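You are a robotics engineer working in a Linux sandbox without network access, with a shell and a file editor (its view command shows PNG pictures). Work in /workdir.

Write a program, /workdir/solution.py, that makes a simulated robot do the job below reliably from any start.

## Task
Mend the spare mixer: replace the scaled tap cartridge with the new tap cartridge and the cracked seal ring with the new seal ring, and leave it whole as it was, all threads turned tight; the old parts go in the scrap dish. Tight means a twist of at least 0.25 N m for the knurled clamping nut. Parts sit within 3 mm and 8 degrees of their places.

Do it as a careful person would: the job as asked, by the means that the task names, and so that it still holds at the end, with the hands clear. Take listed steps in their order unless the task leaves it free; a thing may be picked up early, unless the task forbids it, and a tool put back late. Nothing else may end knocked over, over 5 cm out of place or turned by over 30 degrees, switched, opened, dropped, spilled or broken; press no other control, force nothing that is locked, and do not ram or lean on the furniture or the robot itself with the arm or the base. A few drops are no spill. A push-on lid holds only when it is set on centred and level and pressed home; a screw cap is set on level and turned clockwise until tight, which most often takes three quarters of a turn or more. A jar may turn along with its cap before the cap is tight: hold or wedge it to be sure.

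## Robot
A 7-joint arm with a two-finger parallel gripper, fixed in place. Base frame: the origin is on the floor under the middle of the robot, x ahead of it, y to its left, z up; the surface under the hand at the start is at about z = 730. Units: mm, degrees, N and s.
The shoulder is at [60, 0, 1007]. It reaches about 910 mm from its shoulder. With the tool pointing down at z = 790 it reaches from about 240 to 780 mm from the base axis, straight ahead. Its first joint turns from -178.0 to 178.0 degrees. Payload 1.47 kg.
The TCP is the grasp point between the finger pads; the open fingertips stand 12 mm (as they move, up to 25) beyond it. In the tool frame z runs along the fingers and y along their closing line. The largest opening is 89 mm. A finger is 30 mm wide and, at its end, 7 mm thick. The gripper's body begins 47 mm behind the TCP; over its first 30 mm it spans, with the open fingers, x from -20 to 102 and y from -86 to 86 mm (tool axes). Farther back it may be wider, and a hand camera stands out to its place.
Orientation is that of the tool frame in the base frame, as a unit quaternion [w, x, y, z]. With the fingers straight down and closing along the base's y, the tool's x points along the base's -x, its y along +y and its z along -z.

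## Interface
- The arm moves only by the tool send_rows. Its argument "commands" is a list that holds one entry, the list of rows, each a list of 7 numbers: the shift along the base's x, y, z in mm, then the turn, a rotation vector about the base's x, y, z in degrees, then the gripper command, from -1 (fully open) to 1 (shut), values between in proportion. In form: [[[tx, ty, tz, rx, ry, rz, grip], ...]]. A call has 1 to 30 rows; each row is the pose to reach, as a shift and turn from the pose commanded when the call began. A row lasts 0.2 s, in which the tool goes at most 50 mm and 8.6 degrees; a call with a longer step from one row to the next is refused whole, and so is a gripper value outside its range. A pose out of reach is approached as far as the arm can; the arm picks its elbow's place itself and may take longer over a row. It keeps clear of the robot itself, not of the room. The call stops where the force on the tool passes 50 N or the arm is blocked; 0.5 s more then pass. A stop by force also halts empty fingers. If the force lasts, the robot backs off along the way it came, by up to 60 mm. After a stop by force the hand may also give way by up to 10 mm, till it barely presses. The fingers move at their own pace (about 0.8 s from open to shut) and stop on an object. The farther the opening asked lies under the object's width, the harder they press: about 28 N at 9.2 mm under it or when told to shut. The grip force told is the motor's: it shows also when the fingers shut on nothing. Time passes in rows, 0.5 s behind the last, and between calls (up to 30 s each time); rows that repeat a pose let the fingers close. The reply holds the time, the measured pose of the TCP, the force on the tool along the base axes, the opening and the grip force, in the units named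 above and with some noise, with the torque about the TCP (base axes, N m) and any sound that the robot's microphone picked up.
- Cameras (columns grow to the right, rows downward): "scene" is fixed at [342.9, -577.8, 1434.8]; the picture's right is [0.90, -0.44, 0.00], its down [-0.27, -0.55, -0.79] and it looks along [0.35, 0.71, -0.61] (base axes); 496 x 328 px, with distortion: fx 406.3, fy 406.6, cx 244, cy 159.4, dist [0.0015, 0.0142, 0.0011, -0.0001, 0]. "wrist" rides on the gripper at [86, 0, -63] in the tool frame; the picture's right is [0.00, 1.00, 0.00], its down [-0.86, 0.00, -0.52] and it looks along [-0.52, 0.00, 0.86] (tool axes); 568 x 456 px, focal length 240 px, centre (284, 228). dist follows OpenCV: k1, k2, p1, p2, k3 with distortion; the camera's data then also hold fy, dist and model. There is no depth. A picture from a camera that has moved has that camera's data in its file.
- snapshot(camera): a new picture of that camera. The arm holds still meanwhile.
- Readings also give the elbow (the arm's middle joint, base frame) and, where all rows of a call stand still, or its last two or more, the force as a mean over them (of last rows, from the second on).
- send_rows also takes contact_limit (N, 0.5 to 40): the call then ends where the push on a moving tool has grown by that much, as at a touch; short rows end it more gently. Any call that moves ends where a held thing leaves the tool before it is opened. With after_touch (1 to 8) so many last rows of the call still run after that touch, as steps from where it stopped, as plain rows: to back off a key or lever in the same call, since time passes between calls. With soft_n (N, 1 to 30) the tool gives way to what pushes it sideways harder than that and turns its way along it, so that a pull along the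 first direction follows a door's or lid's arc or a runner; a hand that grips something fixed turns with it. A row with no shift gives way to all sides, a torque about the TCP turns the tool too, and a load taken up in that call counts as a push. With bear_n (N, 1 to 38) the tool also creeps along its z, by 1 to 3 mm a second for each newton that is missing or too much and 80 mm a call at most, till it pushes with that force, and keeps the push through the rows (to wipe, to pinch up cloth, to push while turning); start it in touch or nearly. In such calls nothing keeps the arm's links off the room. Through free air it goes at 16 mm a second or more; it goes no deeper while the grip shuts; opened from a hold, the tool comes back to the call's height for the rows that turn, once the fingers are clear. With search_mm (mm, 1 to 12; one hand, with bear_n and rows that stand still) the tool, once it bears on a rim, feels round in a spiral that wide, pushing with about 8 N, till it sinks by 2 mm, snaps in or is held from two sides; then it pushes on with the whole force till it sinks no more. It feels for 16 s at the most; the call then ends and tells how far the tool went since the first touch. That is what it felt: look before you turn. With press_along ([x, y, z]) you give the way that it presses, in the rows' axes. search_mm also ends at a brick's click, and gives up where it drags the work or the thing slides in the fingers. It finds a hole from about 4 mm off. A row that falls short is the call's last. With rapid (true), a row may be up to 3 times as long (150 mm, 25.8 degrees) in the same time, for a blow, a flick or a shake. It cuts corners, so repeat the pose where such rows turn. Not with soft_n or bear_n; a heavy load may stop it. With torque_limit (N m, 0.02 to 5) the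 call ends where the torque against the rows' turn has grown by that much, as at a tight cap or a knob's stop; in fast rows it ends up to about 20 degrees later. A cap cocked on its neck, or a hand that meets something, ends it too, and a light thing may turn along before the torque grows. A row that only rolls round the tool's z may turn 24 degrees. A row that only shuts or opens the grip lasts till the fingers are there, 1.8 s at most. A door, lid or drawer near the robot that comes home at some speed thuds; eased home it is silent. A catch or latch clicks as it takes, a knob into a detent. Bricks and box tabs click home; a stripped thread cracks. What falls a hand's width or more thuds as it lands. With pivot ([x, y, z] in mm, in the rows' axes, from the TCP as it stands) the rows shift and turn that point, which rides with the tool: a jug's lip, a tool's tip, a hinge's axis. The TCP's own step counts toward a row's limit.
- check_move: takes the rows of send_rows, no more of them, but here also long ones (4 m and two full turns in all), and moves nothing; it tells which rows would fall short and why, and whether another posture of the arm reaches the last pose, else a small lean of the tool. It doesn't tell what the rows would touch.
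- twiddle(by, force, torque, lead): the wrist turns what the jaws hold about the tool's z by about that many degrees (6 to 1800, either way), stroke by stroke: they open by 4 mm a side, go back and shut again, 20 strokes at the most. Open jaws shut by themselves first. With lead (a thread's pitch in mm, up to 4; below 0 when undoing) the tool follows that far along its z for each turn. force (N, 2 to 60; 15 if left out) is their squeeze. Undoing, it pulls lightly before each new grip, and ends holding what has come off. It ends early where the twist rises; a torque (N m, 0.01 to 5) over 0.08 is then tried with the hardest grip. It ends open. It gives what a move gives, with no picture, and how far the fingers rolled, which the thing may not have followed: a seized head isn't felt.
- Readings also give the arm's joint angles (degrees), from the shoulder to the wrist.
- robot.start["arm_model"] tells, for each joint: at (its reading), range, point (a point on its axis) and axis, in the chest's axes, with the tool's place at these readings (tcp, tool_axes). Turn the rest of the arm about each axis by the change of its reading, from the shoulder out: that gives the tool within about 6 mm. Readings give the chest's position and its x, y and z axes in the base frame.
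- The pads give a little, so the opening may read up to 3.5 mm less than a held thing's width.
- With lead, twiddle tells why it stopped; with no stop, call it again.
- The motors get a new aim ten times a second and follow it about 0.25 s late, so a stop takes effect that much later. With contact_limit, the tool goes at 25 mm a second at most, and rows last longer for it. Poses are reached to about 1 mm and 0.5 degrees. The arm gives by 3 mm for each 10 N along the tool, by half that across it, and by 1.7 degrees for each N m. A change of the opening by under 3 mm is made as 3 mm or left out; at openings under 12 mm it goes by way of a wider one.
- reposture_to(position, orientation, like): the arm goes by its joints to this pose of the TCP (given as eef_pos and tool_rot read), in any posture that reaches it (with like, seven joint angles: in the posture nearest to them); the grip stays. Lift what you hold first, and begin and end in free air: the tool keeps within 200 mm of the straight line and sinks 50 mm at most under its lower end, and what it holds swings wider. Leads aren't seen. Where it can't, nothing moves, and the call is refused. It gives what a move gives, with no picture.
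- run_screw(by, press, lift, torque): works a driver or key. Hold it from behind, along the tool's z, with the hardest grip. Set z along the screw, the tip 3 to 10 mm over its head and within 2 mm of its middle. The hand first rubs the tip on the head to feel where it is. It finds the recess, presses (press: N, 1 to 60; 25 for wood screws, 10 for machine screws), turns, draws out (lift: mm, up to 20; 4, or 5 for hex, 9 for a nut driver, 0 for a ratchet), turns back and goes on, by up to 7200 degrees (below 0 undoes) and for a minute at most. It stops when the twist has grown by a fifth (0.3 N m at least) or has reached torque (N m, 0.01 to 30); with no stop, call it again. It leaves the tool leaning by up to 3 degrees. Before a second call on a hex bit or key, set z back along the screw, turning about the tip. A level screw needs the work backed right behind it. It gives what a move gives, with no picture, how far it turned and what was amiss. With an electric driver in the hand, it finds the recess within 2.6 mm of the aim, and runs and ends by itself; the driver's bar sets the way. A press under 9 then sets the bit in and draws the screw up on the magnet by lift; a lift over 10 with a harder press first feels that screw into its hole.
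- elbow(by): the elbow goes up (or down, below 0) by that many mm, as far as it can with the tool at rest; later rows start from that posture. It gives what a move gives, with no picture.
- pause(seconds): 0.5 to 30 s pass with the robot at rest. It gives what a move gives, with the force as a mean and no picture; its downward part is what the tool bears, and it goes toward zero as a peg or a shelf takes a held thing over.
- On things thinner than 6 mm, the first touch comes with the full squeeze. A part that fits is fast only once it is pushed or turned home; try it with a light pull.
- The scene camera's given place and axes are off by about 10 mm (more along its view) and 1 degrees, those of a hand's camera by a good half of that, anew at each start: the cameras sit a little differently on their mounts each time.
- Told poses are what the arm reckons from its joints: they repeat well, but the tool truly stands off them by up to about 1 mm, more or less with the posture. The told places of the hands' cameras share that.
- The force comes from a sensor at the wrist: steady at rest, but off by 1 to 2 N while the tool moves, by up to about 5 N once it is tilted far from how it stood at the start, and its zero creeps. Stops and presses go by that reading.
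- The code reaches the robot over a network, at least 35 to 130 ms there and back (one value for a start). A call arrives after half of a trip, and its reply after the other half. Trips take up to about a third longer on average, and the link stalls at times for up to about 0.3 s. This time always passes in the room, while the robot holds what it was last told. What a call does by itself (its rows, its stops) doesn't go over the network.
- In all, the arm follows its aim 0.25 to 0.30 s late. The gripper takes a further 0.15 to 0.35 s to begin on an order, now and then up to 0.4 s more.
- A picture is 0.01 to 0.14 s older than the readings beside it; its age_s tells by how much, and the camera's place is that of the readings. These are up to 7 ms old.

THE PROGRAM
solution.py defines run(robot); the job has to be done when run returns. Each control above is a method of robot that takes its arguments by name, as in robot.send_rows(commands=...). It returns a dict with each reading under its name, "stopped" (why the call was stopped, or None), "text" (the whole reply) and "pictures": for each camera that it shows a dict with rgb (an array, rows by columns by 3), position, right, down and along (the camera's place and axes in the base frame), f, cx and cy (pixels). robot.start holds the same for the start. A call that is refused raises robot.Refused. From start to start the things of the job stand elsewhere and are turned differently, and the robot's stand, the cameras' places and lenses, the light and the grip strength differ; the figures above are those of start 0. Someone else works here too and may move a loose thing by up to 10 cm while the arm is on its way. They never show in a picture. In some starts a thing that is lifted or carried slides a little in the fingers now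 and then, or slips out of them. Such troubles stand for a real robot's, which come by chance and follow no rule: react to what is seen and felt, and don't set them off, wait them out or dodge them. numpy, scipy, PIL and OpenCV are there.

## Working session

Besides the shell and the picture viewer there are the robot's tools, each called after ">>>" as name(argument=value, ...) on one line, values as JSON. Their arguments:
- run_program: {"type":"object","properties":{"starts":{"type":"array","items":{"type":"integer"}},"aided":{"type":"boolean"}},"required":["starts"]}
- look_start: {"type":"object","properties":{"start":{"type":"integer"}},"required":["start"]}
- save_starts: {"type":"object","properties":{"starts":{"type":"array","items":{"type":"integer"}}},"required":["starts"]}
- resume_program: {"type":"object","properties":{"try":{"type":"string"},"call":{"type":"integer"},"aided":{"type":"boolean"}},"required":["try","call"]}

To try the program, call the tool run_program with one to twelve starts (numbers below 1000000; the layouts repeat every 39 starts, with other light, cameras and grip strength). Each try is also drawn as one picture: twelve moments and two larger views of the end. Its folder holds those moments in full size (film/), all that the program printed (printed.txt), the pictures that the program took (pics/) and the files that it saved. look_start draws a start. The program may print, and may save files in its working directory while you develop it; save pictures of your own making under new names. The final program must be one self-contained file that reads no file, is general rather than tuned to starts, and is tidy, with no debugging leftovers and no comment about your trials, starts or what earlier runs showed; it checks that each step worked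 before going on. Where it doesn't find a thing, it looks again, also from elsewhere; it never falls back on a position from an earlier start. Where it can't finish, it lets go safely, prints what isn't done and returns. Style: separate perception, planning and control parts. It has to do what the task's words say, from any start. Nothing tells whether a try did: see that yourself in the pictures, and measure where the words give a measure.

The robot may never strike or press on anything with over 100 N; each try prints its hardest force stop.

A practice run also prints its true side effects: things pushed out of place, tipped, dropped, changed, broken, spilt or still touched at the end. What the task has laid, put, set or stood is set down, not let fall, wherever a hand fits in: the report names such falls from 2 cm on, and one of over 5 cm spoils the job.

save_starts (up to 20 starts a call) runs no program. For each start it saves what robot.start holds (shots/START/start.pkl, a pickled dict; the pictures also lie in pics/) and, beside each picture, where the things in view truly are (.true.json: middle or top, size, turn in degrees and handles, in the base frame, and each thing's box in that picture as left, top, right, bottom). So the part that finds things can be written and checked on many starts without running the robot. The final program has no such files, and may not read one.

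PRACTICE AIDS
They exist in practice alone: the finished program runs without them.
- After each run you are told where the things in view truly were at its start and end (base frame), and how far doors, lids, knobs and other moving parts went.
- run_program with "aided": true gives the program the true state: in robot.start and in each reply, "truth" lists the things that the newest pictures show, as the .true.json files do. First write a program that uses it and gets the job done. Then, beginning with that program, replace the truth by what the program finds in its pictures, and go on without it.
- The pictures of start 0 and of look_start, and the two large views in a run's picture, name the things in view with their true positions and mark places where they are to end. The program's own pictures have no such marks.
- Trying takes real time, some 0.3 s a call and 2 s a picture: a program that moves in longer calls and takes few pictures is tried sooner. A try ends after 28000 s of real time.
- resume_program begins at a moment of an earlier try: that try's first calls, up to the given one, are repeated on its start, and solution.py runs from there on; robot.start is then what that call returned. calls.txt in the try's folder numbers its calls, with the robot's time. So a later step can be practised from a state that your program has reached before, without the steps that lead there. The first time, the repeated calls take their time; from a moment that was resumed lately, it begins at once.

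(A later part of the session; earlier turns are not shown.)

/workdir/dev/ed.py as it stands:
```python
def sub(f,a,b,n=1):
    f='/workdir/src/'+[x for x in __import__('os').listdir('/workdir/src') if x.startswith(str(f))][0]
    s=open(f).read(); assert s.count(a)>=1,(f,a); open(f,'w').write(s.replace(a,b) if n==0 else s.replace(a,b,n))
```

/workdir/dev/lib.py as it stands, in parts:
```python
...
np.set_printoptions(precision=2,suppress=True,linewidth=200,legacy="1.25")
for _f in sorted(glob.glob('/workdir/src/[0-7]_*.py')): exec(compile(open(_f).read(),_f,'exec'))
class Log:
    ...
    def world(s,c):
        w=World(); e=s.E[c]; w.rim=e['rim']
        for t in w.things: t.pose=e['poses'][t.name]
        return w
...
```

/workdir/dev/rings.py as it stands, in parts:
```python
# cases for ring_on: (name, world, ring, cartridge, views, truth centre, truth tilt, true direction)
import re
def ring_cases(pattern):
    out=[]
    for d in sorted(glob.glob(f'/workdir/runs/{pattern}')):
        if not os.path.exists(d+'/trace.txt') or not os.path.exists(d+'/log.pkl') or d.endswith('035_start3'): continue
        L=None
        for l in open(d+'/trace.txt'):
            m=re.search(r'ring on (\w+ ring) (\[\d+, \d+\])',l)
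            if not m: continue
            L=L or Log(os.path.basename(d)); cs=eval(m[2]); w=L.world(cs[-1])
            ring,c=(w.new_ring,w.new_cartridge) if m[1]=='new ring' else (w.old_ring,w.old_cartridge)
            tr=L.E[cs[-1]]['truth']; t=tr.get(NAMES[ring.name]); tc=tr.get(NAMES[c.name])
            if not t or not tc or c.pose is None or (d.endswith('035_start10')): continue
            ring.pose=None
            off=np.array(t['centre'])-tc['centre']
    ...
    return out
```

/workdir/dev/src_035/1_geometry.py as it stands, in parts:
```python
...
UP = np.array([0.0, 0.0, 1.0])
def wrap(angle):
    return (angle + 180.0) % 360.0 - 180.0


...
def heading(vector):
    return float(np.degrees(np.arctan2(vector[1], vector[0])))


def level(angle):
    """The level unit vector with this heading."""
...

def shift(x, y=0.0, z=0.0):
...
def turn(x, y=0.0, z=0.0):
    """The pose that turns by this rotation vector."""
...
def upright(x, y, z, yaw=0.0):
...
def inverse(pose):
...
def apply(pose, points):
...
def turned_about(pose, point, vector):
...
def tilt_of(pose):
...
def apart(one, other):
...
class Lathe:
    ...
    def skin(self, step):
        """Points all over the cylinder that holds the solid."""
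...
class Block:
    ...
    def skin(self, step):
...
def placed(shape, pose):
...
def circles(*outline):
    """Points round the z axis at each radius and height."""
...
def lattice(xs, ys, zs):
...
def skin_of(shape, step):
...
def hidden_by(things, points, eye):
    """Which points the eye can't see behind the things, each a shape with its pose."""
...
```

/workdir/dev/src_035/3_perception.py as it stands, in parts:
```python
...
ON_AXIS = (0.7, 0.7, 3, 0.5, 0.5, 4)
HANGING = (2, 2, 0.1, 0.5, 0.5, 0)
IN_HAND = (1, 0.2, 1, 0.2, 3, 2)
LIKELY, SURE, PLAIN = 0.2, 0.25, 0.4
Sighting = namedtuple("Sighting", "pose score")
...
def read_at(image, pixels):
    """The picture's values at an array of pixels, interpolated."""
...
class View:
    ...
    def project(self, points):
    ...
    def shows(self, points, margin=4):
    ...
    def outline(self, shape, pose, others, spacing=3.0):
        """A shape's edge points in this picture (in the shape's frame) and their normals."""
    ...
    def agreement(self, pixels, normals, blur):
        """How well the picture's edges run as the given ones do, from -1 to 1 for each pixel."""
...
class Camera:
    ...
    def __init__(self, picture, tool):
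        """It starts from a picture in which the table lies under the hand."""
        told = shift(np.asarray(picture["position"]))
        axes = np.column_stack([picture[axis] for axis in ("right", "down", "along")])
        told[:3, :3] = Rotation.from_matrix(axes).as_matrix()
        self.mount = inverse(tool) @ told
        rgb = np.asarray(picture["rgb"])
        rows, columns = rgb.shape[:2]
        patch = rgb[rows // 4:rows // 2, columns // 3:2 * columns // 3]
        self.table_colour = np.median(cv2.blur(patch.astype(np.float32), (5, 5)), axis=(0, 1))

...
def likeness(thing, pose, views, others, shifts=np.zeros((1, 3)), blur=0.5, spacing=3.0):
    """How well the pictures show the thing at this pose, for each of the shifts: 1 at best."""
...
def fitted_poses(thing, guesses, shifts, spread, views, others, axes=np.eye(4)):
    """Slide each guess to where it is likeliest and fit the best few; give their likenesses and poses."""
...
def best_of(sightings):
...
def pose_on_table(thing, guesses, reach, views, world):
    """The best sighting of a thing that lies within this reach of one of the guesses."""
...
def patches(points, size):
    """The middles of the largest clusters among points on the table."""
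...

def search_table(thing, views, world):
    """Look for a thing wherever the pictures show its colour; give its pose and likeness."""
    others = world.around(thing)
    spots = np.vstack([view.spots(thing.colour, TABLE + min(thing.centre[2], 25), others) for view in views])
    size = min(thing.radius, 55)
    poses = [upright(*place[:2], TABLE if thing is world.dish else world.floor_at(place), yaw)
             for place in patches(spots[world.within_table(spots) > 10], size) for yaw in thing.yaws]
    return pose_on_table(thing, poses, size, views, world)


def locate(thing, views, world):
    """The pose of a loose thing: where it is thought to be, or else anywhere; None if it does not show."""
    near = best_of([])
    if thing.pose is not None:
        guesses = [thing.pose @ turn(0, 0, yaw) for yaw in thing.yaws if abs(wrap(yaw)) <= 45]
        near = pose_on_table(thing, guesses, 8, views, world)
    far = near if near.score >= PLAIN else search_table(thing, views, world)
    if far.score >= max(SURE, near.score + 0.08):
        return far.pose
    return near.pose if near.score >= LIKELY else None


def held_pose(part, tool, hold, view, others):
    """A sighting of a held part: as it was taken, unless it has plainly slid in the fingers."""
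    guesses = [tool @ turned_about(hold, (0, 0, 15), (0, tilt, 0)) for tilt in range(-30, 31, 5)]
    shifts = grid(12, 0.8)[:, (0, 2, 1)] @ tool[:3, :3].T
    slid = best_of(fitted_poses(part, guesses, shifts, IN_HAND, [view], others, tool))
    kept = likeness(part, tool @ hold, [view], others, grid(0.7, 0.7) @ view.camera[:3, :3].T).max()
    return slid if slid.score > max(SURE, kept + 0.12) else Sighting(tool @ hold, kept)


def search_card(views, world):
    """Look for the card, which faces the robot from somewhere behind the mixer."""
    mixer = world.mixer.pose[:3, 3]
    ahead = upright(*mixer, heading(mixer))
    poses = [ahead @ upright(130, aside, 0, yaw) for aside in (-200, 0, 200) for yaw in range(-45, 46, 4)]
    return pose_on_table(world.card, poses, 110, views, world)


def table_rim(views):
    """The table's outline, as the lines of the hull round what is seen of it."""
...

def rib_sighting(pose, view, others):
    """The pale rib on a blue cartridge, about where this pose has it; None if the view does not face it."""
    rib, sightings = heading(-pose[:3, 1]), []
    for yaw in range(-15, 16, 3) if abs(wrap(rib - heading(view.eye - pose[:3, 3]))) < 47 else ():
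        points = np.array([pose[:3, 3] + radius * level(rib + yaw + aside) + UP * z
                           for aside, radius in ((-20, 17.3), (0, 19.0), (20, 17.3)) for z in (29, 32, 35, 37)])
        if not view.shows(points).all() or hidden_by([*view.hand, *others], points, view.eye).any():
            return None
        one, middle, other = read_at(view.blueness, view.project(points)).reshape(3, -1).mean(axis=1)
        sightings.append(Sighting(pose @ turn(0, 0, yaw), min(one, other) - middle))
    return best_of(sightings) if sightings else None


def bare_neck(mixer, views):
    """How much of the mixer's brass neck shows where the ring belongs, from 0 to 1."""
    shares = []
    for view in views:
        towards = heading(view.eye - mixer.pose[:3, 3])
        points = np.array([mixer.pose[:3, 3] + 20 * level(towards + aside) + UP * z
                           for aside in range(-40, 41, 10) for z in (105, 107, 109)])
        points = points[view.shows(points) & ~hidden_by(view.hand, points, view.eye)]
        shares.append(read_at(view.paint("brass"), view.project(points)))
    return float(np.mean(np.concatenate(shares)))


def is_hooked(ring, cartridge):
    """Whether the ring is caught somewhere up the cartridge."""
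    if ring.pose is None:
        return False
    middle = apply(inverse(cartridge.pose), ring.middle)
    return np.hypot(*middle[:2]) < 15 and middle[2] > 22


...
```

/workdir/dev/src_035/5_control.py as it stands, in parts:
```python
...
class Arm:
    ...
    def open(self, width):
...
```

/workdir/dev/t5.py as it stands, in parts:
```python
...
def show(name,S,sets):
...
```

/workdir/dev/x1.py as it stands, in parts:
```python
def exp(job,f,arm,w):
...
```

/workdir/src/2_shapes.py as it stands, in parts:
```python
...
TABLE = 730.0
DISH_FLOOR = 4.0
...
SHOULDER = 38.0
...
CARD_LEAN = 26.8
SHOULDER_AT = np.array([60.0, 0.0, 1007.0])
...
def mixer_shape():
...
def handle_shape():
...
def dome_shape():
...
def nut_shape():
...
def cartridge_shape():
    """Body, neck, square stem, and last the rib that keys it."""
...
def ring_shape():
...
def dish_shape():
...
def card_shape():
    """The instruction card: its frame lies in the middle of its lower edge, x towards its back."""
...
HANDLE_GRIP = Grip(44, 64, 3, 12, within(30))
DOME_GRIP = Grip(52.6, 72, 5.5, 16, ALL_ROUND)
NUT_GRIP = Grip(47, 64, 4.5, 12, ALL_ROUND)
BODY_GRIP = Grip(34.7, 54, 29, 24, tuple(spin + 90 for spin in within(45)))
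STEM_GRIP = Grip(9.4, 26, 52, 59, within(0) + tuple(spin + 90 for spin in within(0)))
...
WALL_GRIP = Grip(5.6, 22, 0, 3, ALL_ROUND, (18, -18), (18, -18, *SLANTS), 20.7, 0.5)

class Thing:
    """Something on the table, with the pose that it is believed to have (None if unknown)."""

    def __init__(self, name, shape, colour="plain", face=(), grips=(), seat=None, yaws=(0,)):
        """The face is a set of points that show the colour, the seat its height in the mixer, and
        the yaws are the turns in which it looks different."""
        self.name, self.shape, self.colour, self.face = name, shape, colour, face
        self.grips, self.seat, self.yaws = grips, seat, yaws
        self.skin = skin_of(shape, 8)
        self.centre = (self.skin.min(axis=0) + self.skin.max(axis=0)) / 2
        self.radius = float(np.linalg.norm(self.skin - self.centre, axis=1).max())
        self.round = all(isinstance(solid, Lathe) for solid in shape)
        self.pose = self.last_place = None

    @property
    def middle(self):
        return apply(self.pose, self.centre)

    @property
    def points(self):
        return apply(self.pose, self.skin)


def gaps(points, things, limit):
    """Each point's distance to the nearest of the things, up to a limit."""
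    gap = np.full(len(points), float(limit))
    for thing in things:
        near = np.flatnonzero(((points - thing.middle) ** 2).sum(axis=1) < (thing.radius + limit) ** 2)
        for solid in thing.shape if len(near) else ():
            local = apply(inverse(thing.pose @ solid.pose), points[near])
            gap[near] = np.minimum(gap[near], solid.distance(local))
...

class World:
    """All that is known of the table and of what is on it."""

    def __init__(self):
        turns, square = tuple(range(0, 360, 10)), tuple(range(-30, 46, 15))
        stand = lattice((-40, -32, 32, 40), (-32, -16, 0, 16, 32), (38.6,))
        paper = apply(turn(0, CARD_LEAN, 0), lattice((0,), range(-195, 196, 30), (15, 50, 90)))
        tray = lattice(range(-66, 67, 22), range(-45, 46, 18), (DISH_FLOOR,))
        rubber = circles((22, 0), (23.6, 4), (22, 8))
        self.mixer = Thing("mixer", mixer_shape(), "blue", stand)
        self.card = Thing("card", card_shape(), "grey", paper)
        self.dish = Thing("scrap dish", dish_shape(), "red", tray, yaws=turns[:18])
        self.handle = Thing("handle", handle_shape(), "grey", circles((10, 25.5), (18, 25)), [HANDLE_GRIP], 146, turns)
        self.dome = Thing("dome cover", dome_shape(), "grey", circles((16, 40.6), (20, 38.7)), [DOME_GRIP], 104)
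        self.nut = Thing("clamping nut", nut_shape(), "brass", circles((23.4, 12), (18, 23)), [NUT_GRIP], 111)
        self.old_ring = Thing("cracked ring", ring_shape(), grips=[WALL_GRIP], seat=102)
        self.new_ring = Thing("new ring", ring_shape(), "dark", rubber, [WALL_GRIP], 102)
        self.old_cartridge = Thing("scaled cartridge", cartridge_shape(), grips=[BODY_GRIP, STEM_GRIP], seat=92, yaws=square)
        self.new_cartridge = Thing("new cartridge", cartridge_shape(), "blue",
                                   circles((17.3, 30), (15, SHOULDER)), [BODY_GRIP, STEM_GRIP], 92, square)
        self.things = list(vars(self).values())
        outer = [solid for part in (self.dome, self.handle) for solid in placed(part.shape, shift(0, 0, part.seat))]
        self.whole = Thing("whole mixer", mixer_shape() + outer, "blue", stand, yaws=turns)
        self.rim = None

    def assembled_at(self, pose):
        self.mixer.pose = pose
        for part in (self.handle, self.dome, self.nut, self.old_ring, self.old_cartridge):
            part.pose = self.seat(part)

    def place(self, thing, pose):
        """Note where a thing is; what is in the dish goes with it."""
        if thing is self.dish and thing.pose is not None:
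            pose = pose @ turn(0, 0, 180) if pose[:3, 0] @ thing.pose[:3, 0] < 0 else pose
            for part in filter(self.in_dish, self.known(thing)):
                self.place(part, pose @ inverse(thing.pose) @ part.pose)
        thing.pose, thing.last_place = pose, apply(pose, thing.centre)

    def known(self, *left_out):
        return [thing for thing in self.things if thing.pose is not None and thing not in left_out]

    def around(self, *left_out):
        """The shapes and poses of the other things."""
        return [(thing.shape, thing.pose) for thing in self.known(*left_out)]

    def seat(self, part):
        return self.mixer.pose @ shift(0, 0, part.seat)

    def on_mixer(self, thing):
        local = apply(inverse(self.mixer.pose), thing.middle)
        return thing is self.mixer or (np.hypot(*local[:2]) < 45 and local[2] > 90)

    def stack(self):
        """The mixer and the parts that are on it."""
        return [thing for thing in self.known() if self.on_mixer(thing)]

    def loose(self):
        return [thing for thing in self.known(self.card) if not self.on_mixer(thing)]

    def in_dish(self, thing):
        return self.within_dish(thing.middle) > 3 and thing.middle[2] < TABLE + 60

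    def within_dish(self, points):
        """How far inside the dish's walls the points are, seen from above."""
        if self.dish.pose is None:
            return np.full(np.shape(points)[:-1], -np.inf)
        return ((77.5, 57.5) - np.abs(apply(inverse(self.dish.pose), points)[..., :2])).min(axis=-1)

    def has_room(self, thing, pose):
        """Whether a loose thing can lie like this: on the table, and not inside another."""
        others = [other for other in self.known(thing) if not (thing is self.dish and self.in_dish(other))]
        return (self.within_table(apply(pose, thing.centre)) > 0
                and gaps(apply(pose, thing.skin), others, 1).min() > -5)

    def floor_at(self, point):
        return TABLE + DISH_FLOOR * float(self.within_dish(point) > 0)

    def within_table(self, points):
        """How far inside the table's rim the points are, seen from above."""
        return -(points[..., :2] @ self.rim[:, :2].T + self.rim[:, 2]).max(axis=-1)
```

```bash
cd /workdir && cat > /tmp/e2.py <<'EOF'
exec(open('/workdir/dev/ed.py').read())
import re
def between(f,a,b,new):
    import os
    f='/workdir/src/'+[x for x in os.listdir('/workdir/src') if x.startswith(str(f))][0]
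    s=open(f).read(); i=s.index(a); j=len(s) if b is None else s.index(b,i); open(f,'w').write(s[:i]+new+s[j:])
open('/workdir/dev/ed.py','a').write('''def between(f,a,b,new):
    f='/workdir/src/'+[x for x in __import__('os').listdir('/workdir/src') if x.startswith(str(f))][0]
    s=open(f).read(); i=s.index(a); j=len(s) if b is None else s.index(b,i); open(f,'w').write(s[:i]+new+s[j:])
''')
between(2,'class Thing:','    @property\n    def middle','''class Thing:
    """Something on the table, with the pose that it is believed to have (None if unknown)."""

    def __init__(self, name, shape, colour, face=(), grips=(), seat=None, period=360, tumbles=()):
        """The face is a set of points that show the colour, and the seat is its height in the mixer.

        Its outline repeats with the period as it turns.  The tumbles are the turns that lay it in
        the other ways in which it can rest.
        """
        self.name, self.shape, self.colour, self.face = name, shape, colour, face
        self.grips, self.seat, self.period = grips, seat, period
        self.skin = skin_of(shape, 8)
        self.centre = (self.skin.min(axis=0) + self.skin.max(axis=0)) / 2
        self.radius = float(np.linalg.norm(self.skin - self.centre, axis=1).max())
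        self.round = all(isinstance(solid, Lathe) for solid in shape)
        self.standing, *self.tumbled = (self.laid(vector) for vector in ((0, 0, 0), *tumbles))
        self.pose = self.last_place = None

    def laid(self, vector):
        """Its pose over a point of the table when it is turned like this."""
        pose = turn(vector) @ shift(-self.centre)
        return shift(0, 0, -apply(pose, self.skin)[:, 2].min()) @ pose

    def yaws(self, pose):
        """The turns about the vertical in which it looks different when it lies like this."""
        if 10 < tilt_of(pose) < 170:
            return range(-180, 180, 12)
        return [0] if self.round else range(-(self.period // 20) * 10, self.period // 2, 10)

''')
between(2,'class World:',None,'''class World:
    """All that is known of the table and of what is on it."""

    def __init__(self):
        stand = lattice((-40, -32, 32, 40), (-32, -16, 0, 16, 32), (38.6,))
        paper = apply(turn(0, CARD_LEAN, 0), lattice((0,), range(-195, 196, 30), (15, 50, 90)))
        tray = lattice(range(-66, 67, 22), range(-45, 46, 18), (DISH_FLOOR,))
        rubber = circles((22, 0), (23.6, 4), (22, 8))
        on_side, on_head = (0, 90, 0), (0, 180, 0)
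        keyed = dict(grips=[BODY_GRIP, STEM_GRIP], seat=92, period=90, tumbles=[(-90, 0, 0)])
        self.mixer = Thing("mixer", mixer_shape(), "blue", stand)
        self.card = Thing("card", card_shape(), "grey", paper)
        self.dish = Thing("scrap dish", dish_shape(), "red", tray, period=180)
        self.handle = Thing("handle", handle_shape(), "grey", circles((10, 25.5), (18, 25)),
                            [HANDLE_GRIP], 146, tumbles=[on_head])
        self.dome = Thing("dome cover", dome_shape(), "grey", circles((16, 40.6), (20, 38.7)),
                          [DOME_GRIP], 104, tumbles=[on_side, on_head])
        self.nut = Thing("clamping nut", nut_shape(), "brass", circles((23.4, 12), (18, 23)),
                         [NUT_GRIP], 111, tumbles=[on_side, on_head])
        self.old_cartridge = Thing("scaled cartridge", cartridge_shape(), "plain", **keyed)
        self.new_cartridge = Thing("new cartridge", cartridge_shape(), "blue",
                                   circles((17.3, 30), (15, SHOULDER)), **keyed)
        self.old_ring = Thing("cracked ring", ring_shape(), "plain", (), [WALL_GRIP], 102)
        self.new_ring = Thing("new ring", ring_shape(), "dark", rubber, [WALL_GRIP], 102)
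        self.things = list(vars(self).values())
        outer = [solid for part in (self.dome, self.handle)
                 for solid in placed(part.shape, shift(0, 0, part.seat))]
        self.whole = Thing("whole mixer", mixer_shape() + outer, "blue", stand)
        self.rim = None
        self.mistaken = []

    def assembled_at(self, pose):
        self.mixer.pose = pose
        for part in (self.handle, self.dome, self.nut, self.old_ring, self.old_cartridge):
            part.pose = self.seat(part)

    def place(self, thing, pose):
        """Note where a thing is.  It has turned no more than it must have; a dish takes its contents along."""
        if thing.pose is not None and max(tilt_of(pose), tilt_of(thing.pose)) < 45:
            turned = wrap(heading(pose[:3, 0]) - heading(thing.pose[:3, 0]))
            pose = pose @ turn(0, 0, -thing.period * round(turned / thing.period))
        if thing is self.dish and thing.pose is not None:
            for part in filter(self.in_dish, self.known(thing)):
                self.place(part, pose @ inverse(thing.pose) @ part.pose)
        thing.pose, thing.last_place = pose, apply(pose, thing.centre)

    def known(self, *left_out):
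        return [thing for thing in self.things if thing.pose is not None and thing not in left_out]

    def around(self, *left_out):
        """The shapes and poses of the other things."""
        return [(thing.shape, thing.pose) for thing in self.known(*left_out)]

    def seat(self, part):
        return self.mixer.pose @ shift(0, 0, part.seat)

    def is_seated(self, part):
        return part.pose is not None and apart(part.pose, self.seat(part)) < 4 and tilt_of(part.pose) < 8

    def off_axis(self, point):
        """The level distance from the mixer's axis."""
        return float(np.linalg.norm((point - self.mixer.pose[:3, 3])[:2]))

    def on_mixer(self, thing):
        if thing is self.mixer or thing.pose is None:
            return thing is self.mixer
        return self.off_axis(thing.pose[:3, 3]) < 40 and thing.pose[2, 3] > TABLE + 80

    def stack(self):
        """The mixer and the parts that are on it."""
        return [thing for thing in self.known() if self.on_mixer(thing)]

    def loose(self):
        return [thing for thing in self.known(self.card) if not self.on_mixer(thing)]

    def in_dish(self, thing):
        return thing.pose is not None and self.within_dish(thing.middle) > 3 and thing.middle[2] < TABLE + 60

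    def within_dish(self, points):
        """How far inside the dish's walls the points are, seen from above."""
        if self.dish.pose is None:
            return np.full(np.shape(points)[:-1], -np.inf)
        return ((77.5, 57.5) - np.abs(apply(inverse(self.dish.pose), points)[..., :2])).min(axis=-1)

    def within_table(self, points):
        """How far the points are inside that part of the table which is about within reach."""
        inside = -(points[..., :2] @ self.rim[:, :2].T + self.rim[:, 2]).max(axis=-1)
        return np.minimum(inside, 930 - np.linalg.norm((points - SHOULDER_AT)[..., :2], axis=-1))

    def floor_at(self, point):
        return TABLE + DISH_FLOOR * float(self.within_dish(point) > 0)

    def has_room(self, thing, pose):
        """Whether a thing can lie like this: on the table, not inside another, and not ruled out."""
        middle = apply(pose, thing.centre)
        if any(other is thing and np.linalg.norm(middle - place) < 12 for other, place in self.mistaken):
            return False
        rings = (self.old_ring, self.new_ring)
        others = [other for other in self.known(thing, *rings) if not (thing is self.dish and self.in_dish(other))]
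        if thing in rings:
            others = [other for other in others if other not in (self.old_cartridge, self.new_cartridge)]
        return (self.within_table(middle) > (150 if thing is self.whole else 0)
                and gaps(apply(pose, thing.skin), others, 1).min() > -5)
''')
EOF
python3 /tmp/e2.py; python3 - <<'EOF'
import pickle,numpy as np
exec(open('/workdir/dev/lib.py').read())
# how far inside the rim is the mixer, in real surveys?
for d in sorted(glob.glob('/workdir/runs/03[45]_*')):
    L=Log(os.path.basename(d)); c=list(L.E)[3]; w=L.world(c)
    print(os.path.basename(d), w.within_table(apply(w.mixer.pose,w.whole.centre)).round(), w.mixer.pose[:2,3])
EOF
```

```text
034_start0 327.0 [663.11  56.03]
034_start2 376.0 [614.18  56.97]
034_start3 375.0 [612.71   7.44]
034_start4 278.0 [712.2   53.21]
034_start5 274.0 [716.01  54.54]
034_start6 294.0 [ 439.01 -497.86]
035_start0 327.0 [662.63  56.36]
035_start10 275.0 [713.14 106.87]
035_start3 -64.0 [ 471.58 -849.23]
035_start5 274.0 [716.28  54.06]
035_start6 294.0 [ 439.01 -497.88]
035_start7 325.0 [663.23 103.97]
035_start8 375.0 [613.66 106.36]
035_start9 319.0 [661.54 158.66]
```

```bash
cd /workdir && cat > /tmp/e3.py <<'EOF'
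exec(open('/workdir/dev/ed.py').read())
between(2,'        rings = (self.old_ring, self.new_ring)',None,'''        rings, cartridges = (self.old_ring, self.new_ring), (self.old_cartridge, self.new_cartridge)
        nested = rings if thing in cartridges else cartridges if thing in rings else ()
        others = [other for other in self.known(thing, *nested)
                  if not (thing is self.dish and self.in_dish(other))]
        return (self.within_table(middle) > (150 if thing is self.whole else 0)
                and gaps(apply(pose, thing.skin), others, 1).min() > -5 and gaps(middle[None], others, 1)[0] > -3)
''')
sub(3,'HANGING = (2, 2, 0.1, 0.5, 0.5, 0)\n','ANYHOW = (2, 2, 2, 4, 4, 4)\n')
sub(3,'''        self.mount = inverse(tool) @ told
''','''        self.mount = self.told_mount = inverse(tool) @ told
''')
between(3,'def search_table(','def held_pose(','''def search_table(thing, views, world):
    """The best sighting of a thing wherever the pictures show its colour; it most likely stands upright."""
    others, size = world.around(thing), min(thing.radius, 55)
    spots = np.vstack([view.spots(thing.colour, TABLE + min(thing.centre[2], 25), others) for view in views])
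    places = [(*place[:2], TABLE if thing is world.dish else world.floor_at(place))
              for place in patches(spots[world.within_table(spots) > 10], size)]
    sightings = []
    for rest in (thing.standing, *thing.tumbled):
        poses = [upright(*place, yaw) @ rest for place in places for yaw in thing.yaws(rest)]
        pose, score = pose_on_table(thing, poses, size, views, world)
        sightings.append(Sighting(pose, score * (1.0 if rest is thing.standing else 0.9)))
    return best_of(sightings)


def locate(thing, views, world):
    """A sighting of a loose thing: where it is thought to be, or else anywhere; None if it does not show."""
    near = best_of([])
    if thing.pose is not None and not world.on_mixer(thing):
        guesses = [turned_about(thing.pose, thing.middle, (0, 0, yaw))
                   for yaw in thing.yaws(thing.pose) if abs(yaw) <= 40]
        near = pose_on_table(thing, guesses, 8, views, world)
    far = near if near.score >= PLAIN else search_table(thing, views, world)
    if far.score >= max(SURE, near.score + 0.08):
        return far
    return near if near.score >= LIKELY else None


def showing_through(part, pose, views, things):
    """How well the pictures show those edges of the things that the part would hide at this pose."""
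    scores = [np.zeros(20)]
    for view, thing in itertools.product(views, things):
        others = [(other.shape, other.pose) for other in things if other is not thing]
        points, normals = view.outline(thing.shape, thing.pose, others)
        points = apply(thing.pose, points)
        behind = hidden_by([(part.shape, pose)], points, view.eye)
        scores.append(view.agreement(view.project(points[behind]), normals[behind], 0.5))
    return max(0.0, float(np.concatenate(scores).mean()))


def pose_on_mixer(part, yaw, views, world):
    """The best sighting of a part that rests somehow on top of the mixer, turned by about this yaw."""
    middle = world.seat(part)[:3, 3] + part.centre[2] * UP
    leans = [0 * UP] + [tilt * level(way) for tilt in (12, 24, 36) for way in range(0, 360, 30)]
    guesses = [shift(middle) @ turn(lean) @ upright(0, 0, -part.centre[2], yaw + more)
               for lean in leans for more in ((0,) if part.round else (-20, 0, 20))]
    aside = np.arange(-9, 9.1, 1.5)
    shifts = lattice(aside, aside, np.arange(0, max(168 - part.seat, 25), 1.5))
    stack = [thing for thing in world.stack() if thing is not part]
    return best_of(Sighting(pose, score - 0.5 * showing_through(part, pose, views, stack))
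                   for pose, score in fitted_poses(part, guesses, shifts, ANYHOW, views, world.around(part)))


''')
between(3,'def rib_sighting(','def bare_neck(','''def rib_contrast(pose, view, others):
    """How plainly a blue cartridge's pale rib shows where this pose has it; None if that side is not seen."""
    rib, contrasts = heading(-pose[:3, 1]), []
    for yaw in range(-9, 10, 3) if abs(wrap(rib - heading(view.eye - pose[:3, 3]))) < 47 else ():
        points = np.array([pose[:3, 3] + radius * level(rib + yaw + aside) + UP * z
                           for aside, radius in ((-20, 17.3), (0, 19.0), (20, 17.3)) for z in (29, 32, 35, 37)])
        if not view.shows(points).all() or hidden_by([*view.hand, *others], points, view.eye).any():
            return None
        one, middle, other = read_at(view.blueness, view.project(points)).reshape(3, -1).mean(axis=1)
        contrasts.append(min(one, other) - middle)
    return max(contrasts, default=None)


''')
between(3,'def is_hooked(',None,'''def evenness(ring, pose, views, others, shifts):
    """How nearly a ring would be of one colour at this pose, for each of the shifts: 1 at best."""
    skin = apply(pose, circles((22, 0), (23.6, 2), (23.6, 6), (22, 8), (20.4, 2), (20.4, 6)))
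    spreads = []
    for view in views:
        points = skin[view.shows(skin) & ~hidden_by([(ring.shape, pose), *view.hand, *others], skin, view.eye)]
        if len(points):
            pixels = view.project(points + shifts[:, None])
            colours = np.stack([read_at(part, pixels) for part in (view.light, view.blueness, view.redness)], -1)
            offsets = (colours - np.median(colours, axis=1, keepdims=True)) * (1, 2, 2)
            spreads.append(np.linalg.norm(offsets, axis=2).clip(0, 0.7).mean(axis=1))
    return np.exp(-2 * np.mean(spreads, axis=0)) if spreads else 0.0


def ring_on(cartridge, ring, perches, expected, views, others):
    """The best sighting of a ring on one of its perches; it may be expected to hang in some direction."""
    aside = (-1.5, -0.5, 0.5, 1.5)
    shifts, best = lattice(aside, aside, (-2, -1, 0, 1, 2)), (-np.inf, None)
    for perch in perches:
        for direction in range(0, 360, 10) if perch.aside else (0,):
            pose = perched(cartridge, direction, perch)
            scores = likeness(ring, pose, views, others, shifts)
            merits = scores * evenness(ring, pose, views, others, shifts) * perch.odds
            if expected is not None and perch.tilt:
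                merits *= 0.9 + 0.1 * np.cos(np.radians(direction - expected))
            if merits.max() > best[0]:
                best = merits.max(), Sighting(shift(shifts[merits.argmax()]) @ pose, scores[merits.argmax()])
    return best[1]
''')
sub(2,'''class Thing:''','''# How a ring can rest round a standing cartridge: its tilt, how far aside and how high its middle is,
# and how readily that is believed.  It is hooked on the shoulder or the rib, lies on the mixer's
# neck or its own seat, or lies on the floor.
Perch = namedtuple("Perch", "tilt aside height odds")
HANGING = Perch(33, 4, 31.5, 1.0)
HOOKED = (HANGING, Perch(24, 3, 30, 0.9), Perch(17, 6, 38, 0.9), Perch(2, 8, 42, 0.9))
ON_NECK = (Perch(14, 2, 25, 0.9), Perch(0, 0, 30, 0.8), Perch(0, 0, 14, 1.0))
ON_FLOOR = (Perch(0, 1.5, 4, 1.0),)


def perched(cartridge, direction, perch=HANGING):
    """The pose of a ring that hangs down from a cartridge in this direction."""
    return (upright(*cartridge[:3, 3], direction) @ shift(perch.aside, 0, perch.height)
            @ turn(0, perch.tilt, 0) @ shift(0, 0, -4))


def ring_height(ring, cartridge):
    """How far up a standing cartridge the top of a ring's bore is; None if the ring is not round it."""
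    if ring.pose is None or cartridge.pose is None or tilt_of(cartridge.pose) > 20:
        return None
    middle = apply(inverse(cartridge.pose), ring.middle)
    return middle[2] + 20.4 * np.sin(np.radians(tilt_of(ring.pose))) if np.hypot(*middle[:2]) < 15 else None


class Thing:''')
EOF
python3 /tmp/e3.py; cat > dev/t15.py <<'EOF'
exec(open('/workdir/dev/lib.py').read()); exec(open('/workdir/dev/rings.py').read())
exec(os.environ.get('PRE',''))
C=ring_cases(sys.argv[1]); errs=[]
for name,w,ring,c,vs,tc,tt,td in C:
    t0=time.time(); s=ring_on(c.pose,ring,HOOKED+(ON_NECK if w.on_mixer(c) else ON_FLOOR),None,vs,w.around())
    e=apply(s.pose,(0,0,4))-tc; d=heading(s.pose[:3,2])
    print(name,ring.name[:3],'%.2f'%s.score,'dir %.0f true %.0f'%(d,td),'tilt %.0f true'%tilt_of(s.pose),tt,'err',e,'z %.0f'%(tc[2]-c.pose[2,3]),'BAD' if (tt>10 and abs(wrap(d-td))>25) or np.linalg.norm(e)>3 else '', '%.1fs'%(time.time()-t0))
EOF
python3 dev/t15.py '03[45]*'
```

```text
035_start0:98 cra 0.40 dir 0 true 0 tilt 33 true 30 err [-0.02 -0.08 -1.5 ] z 32  2.7s
035_start0:117 cra 0.47 dir -120 true -108 tilt 33 true 35 err [-0.35  0.46  0.5 ] z 30  2.6s
035_start0:133 cra 0.48 dir 0 true -135 tilt 0 true 0 err [-0.5  -0.04 -2.  ] z 4  2.7s
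035_start0:173 new 0.39 dir -50 true -37 tilt 33 true 31 err [-0.45  0.86 -1.5 ] z 32  3.4s
035_start5:103 cra 0.36 dir -20 true -11 tilt 33 true 31 err [ 0.55  0.49 -0.5 ] z 32  2.9s
035_start5:123 cra 0.39 dir -140 true -135 tilt 33 true 34 err [-0.43 -0.25 -0.5 ] z 30  2.9s
035_start5:137 cra 0.45 dir 0 true -135 tilt 0 true 0 err [ 0.48  0.36 -1.  ] z 4  2.9s
035_start6:100 cra 0.41 dir -70 true -53 tilt 33 true 31 err [-0.26  0.78 -0.5 ] z 32  2.9s
035_start6:118 cra 0.45 dir 180 true 180 tilt 33 true 36 err [0.66 0.48 0.5 ] z 30  3.0s
035_start6:133 cra 0.47 dir 0 true 180 tilt 0 true 0 err [-0.19  0.44 -1.  ] z 4  2.9s
035_start7:92 cra 0.39 dir 10 true 11 tilt 33 true 31 err [-0.02  0.57 -0.5 ] z 32  2.9s
035_start7:110 cra 0.39 dir -150 true -153 tilt 33 true 35 err [0.01 0.16 0.5 ] z 30  2.9s
035_start7:124 cra 0.31 dir -150 true -162 tilt 24 true 33 err [-1.12 -0.34  1.  ] z 30  2.8s
035_start7:137 cra 0.28 dir -150 true -146 tilt 24 true 33 err [-1.12 -0.34  1.  ] z 30  2.9s
035_start7:181 new 0.38 dir -100 true -90 tilt 33 true 31 err [0.35 0.94 0.5 ] z 32  3.7s
035_start8:102 cra 0.37 dir -10 true -11 tilt 33 true 32 err [-1.19  0.39 -1.5 ] z 32  2.9s
035_start8:120 cra 0.32 dir -10 true 0 tilt 33 true 35 err [-0.57 -0.47 -0.5 ] z 30  2.9s
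035_start8:134 cra 0.25 dir 60 true 0 tilt 33 true 23 err [0.49 3.69 2.5 ] z 31 BAD 2.8s
035_start8:143 cra 0.33 dir -20 true -63 tilt 24 true 25 err [-0.69  1.2  -2.  ] z 32 BAD 2.8s
035_start8:156 cra 0.31 dir 50 true 0 tilt 24 true 25 err [-0.58  1.53  1.  ] z 27 BAD 2.8s
035_start8:170 cra 0.41 dir 0 true 0 tilt 0 true 0 err [-0.66  0.19 -1.  ] z 4  2.8s
035_start8:224 new 0.28 dir 10 true 0 tilt 33 true 30 err [-0.19 -0.22 -0.5 ] z 32  3.7s
035_start9:100 cra 0.38 dir -30 true -22 tilt 33 true 31 err [-0.2  0.2 -0.5] z 32  3.1s
035_start9:118 cra 0.48 dir -100 true -90 tilt 33 true 36 err [ 0.31 -0.5   0.5 ] z 30  3.0s
035_start9:132 cra 0.51 dir 0 true -45 tilt 0 true 0 err [-0.29 -0.32 -1.  ] z 4  3.0s
035_start9:200 new 0.40 dir -60 true -63 tilt 33 true 30 err [-0.66 -0.27 -1.5 ] z 35  3.6s
```

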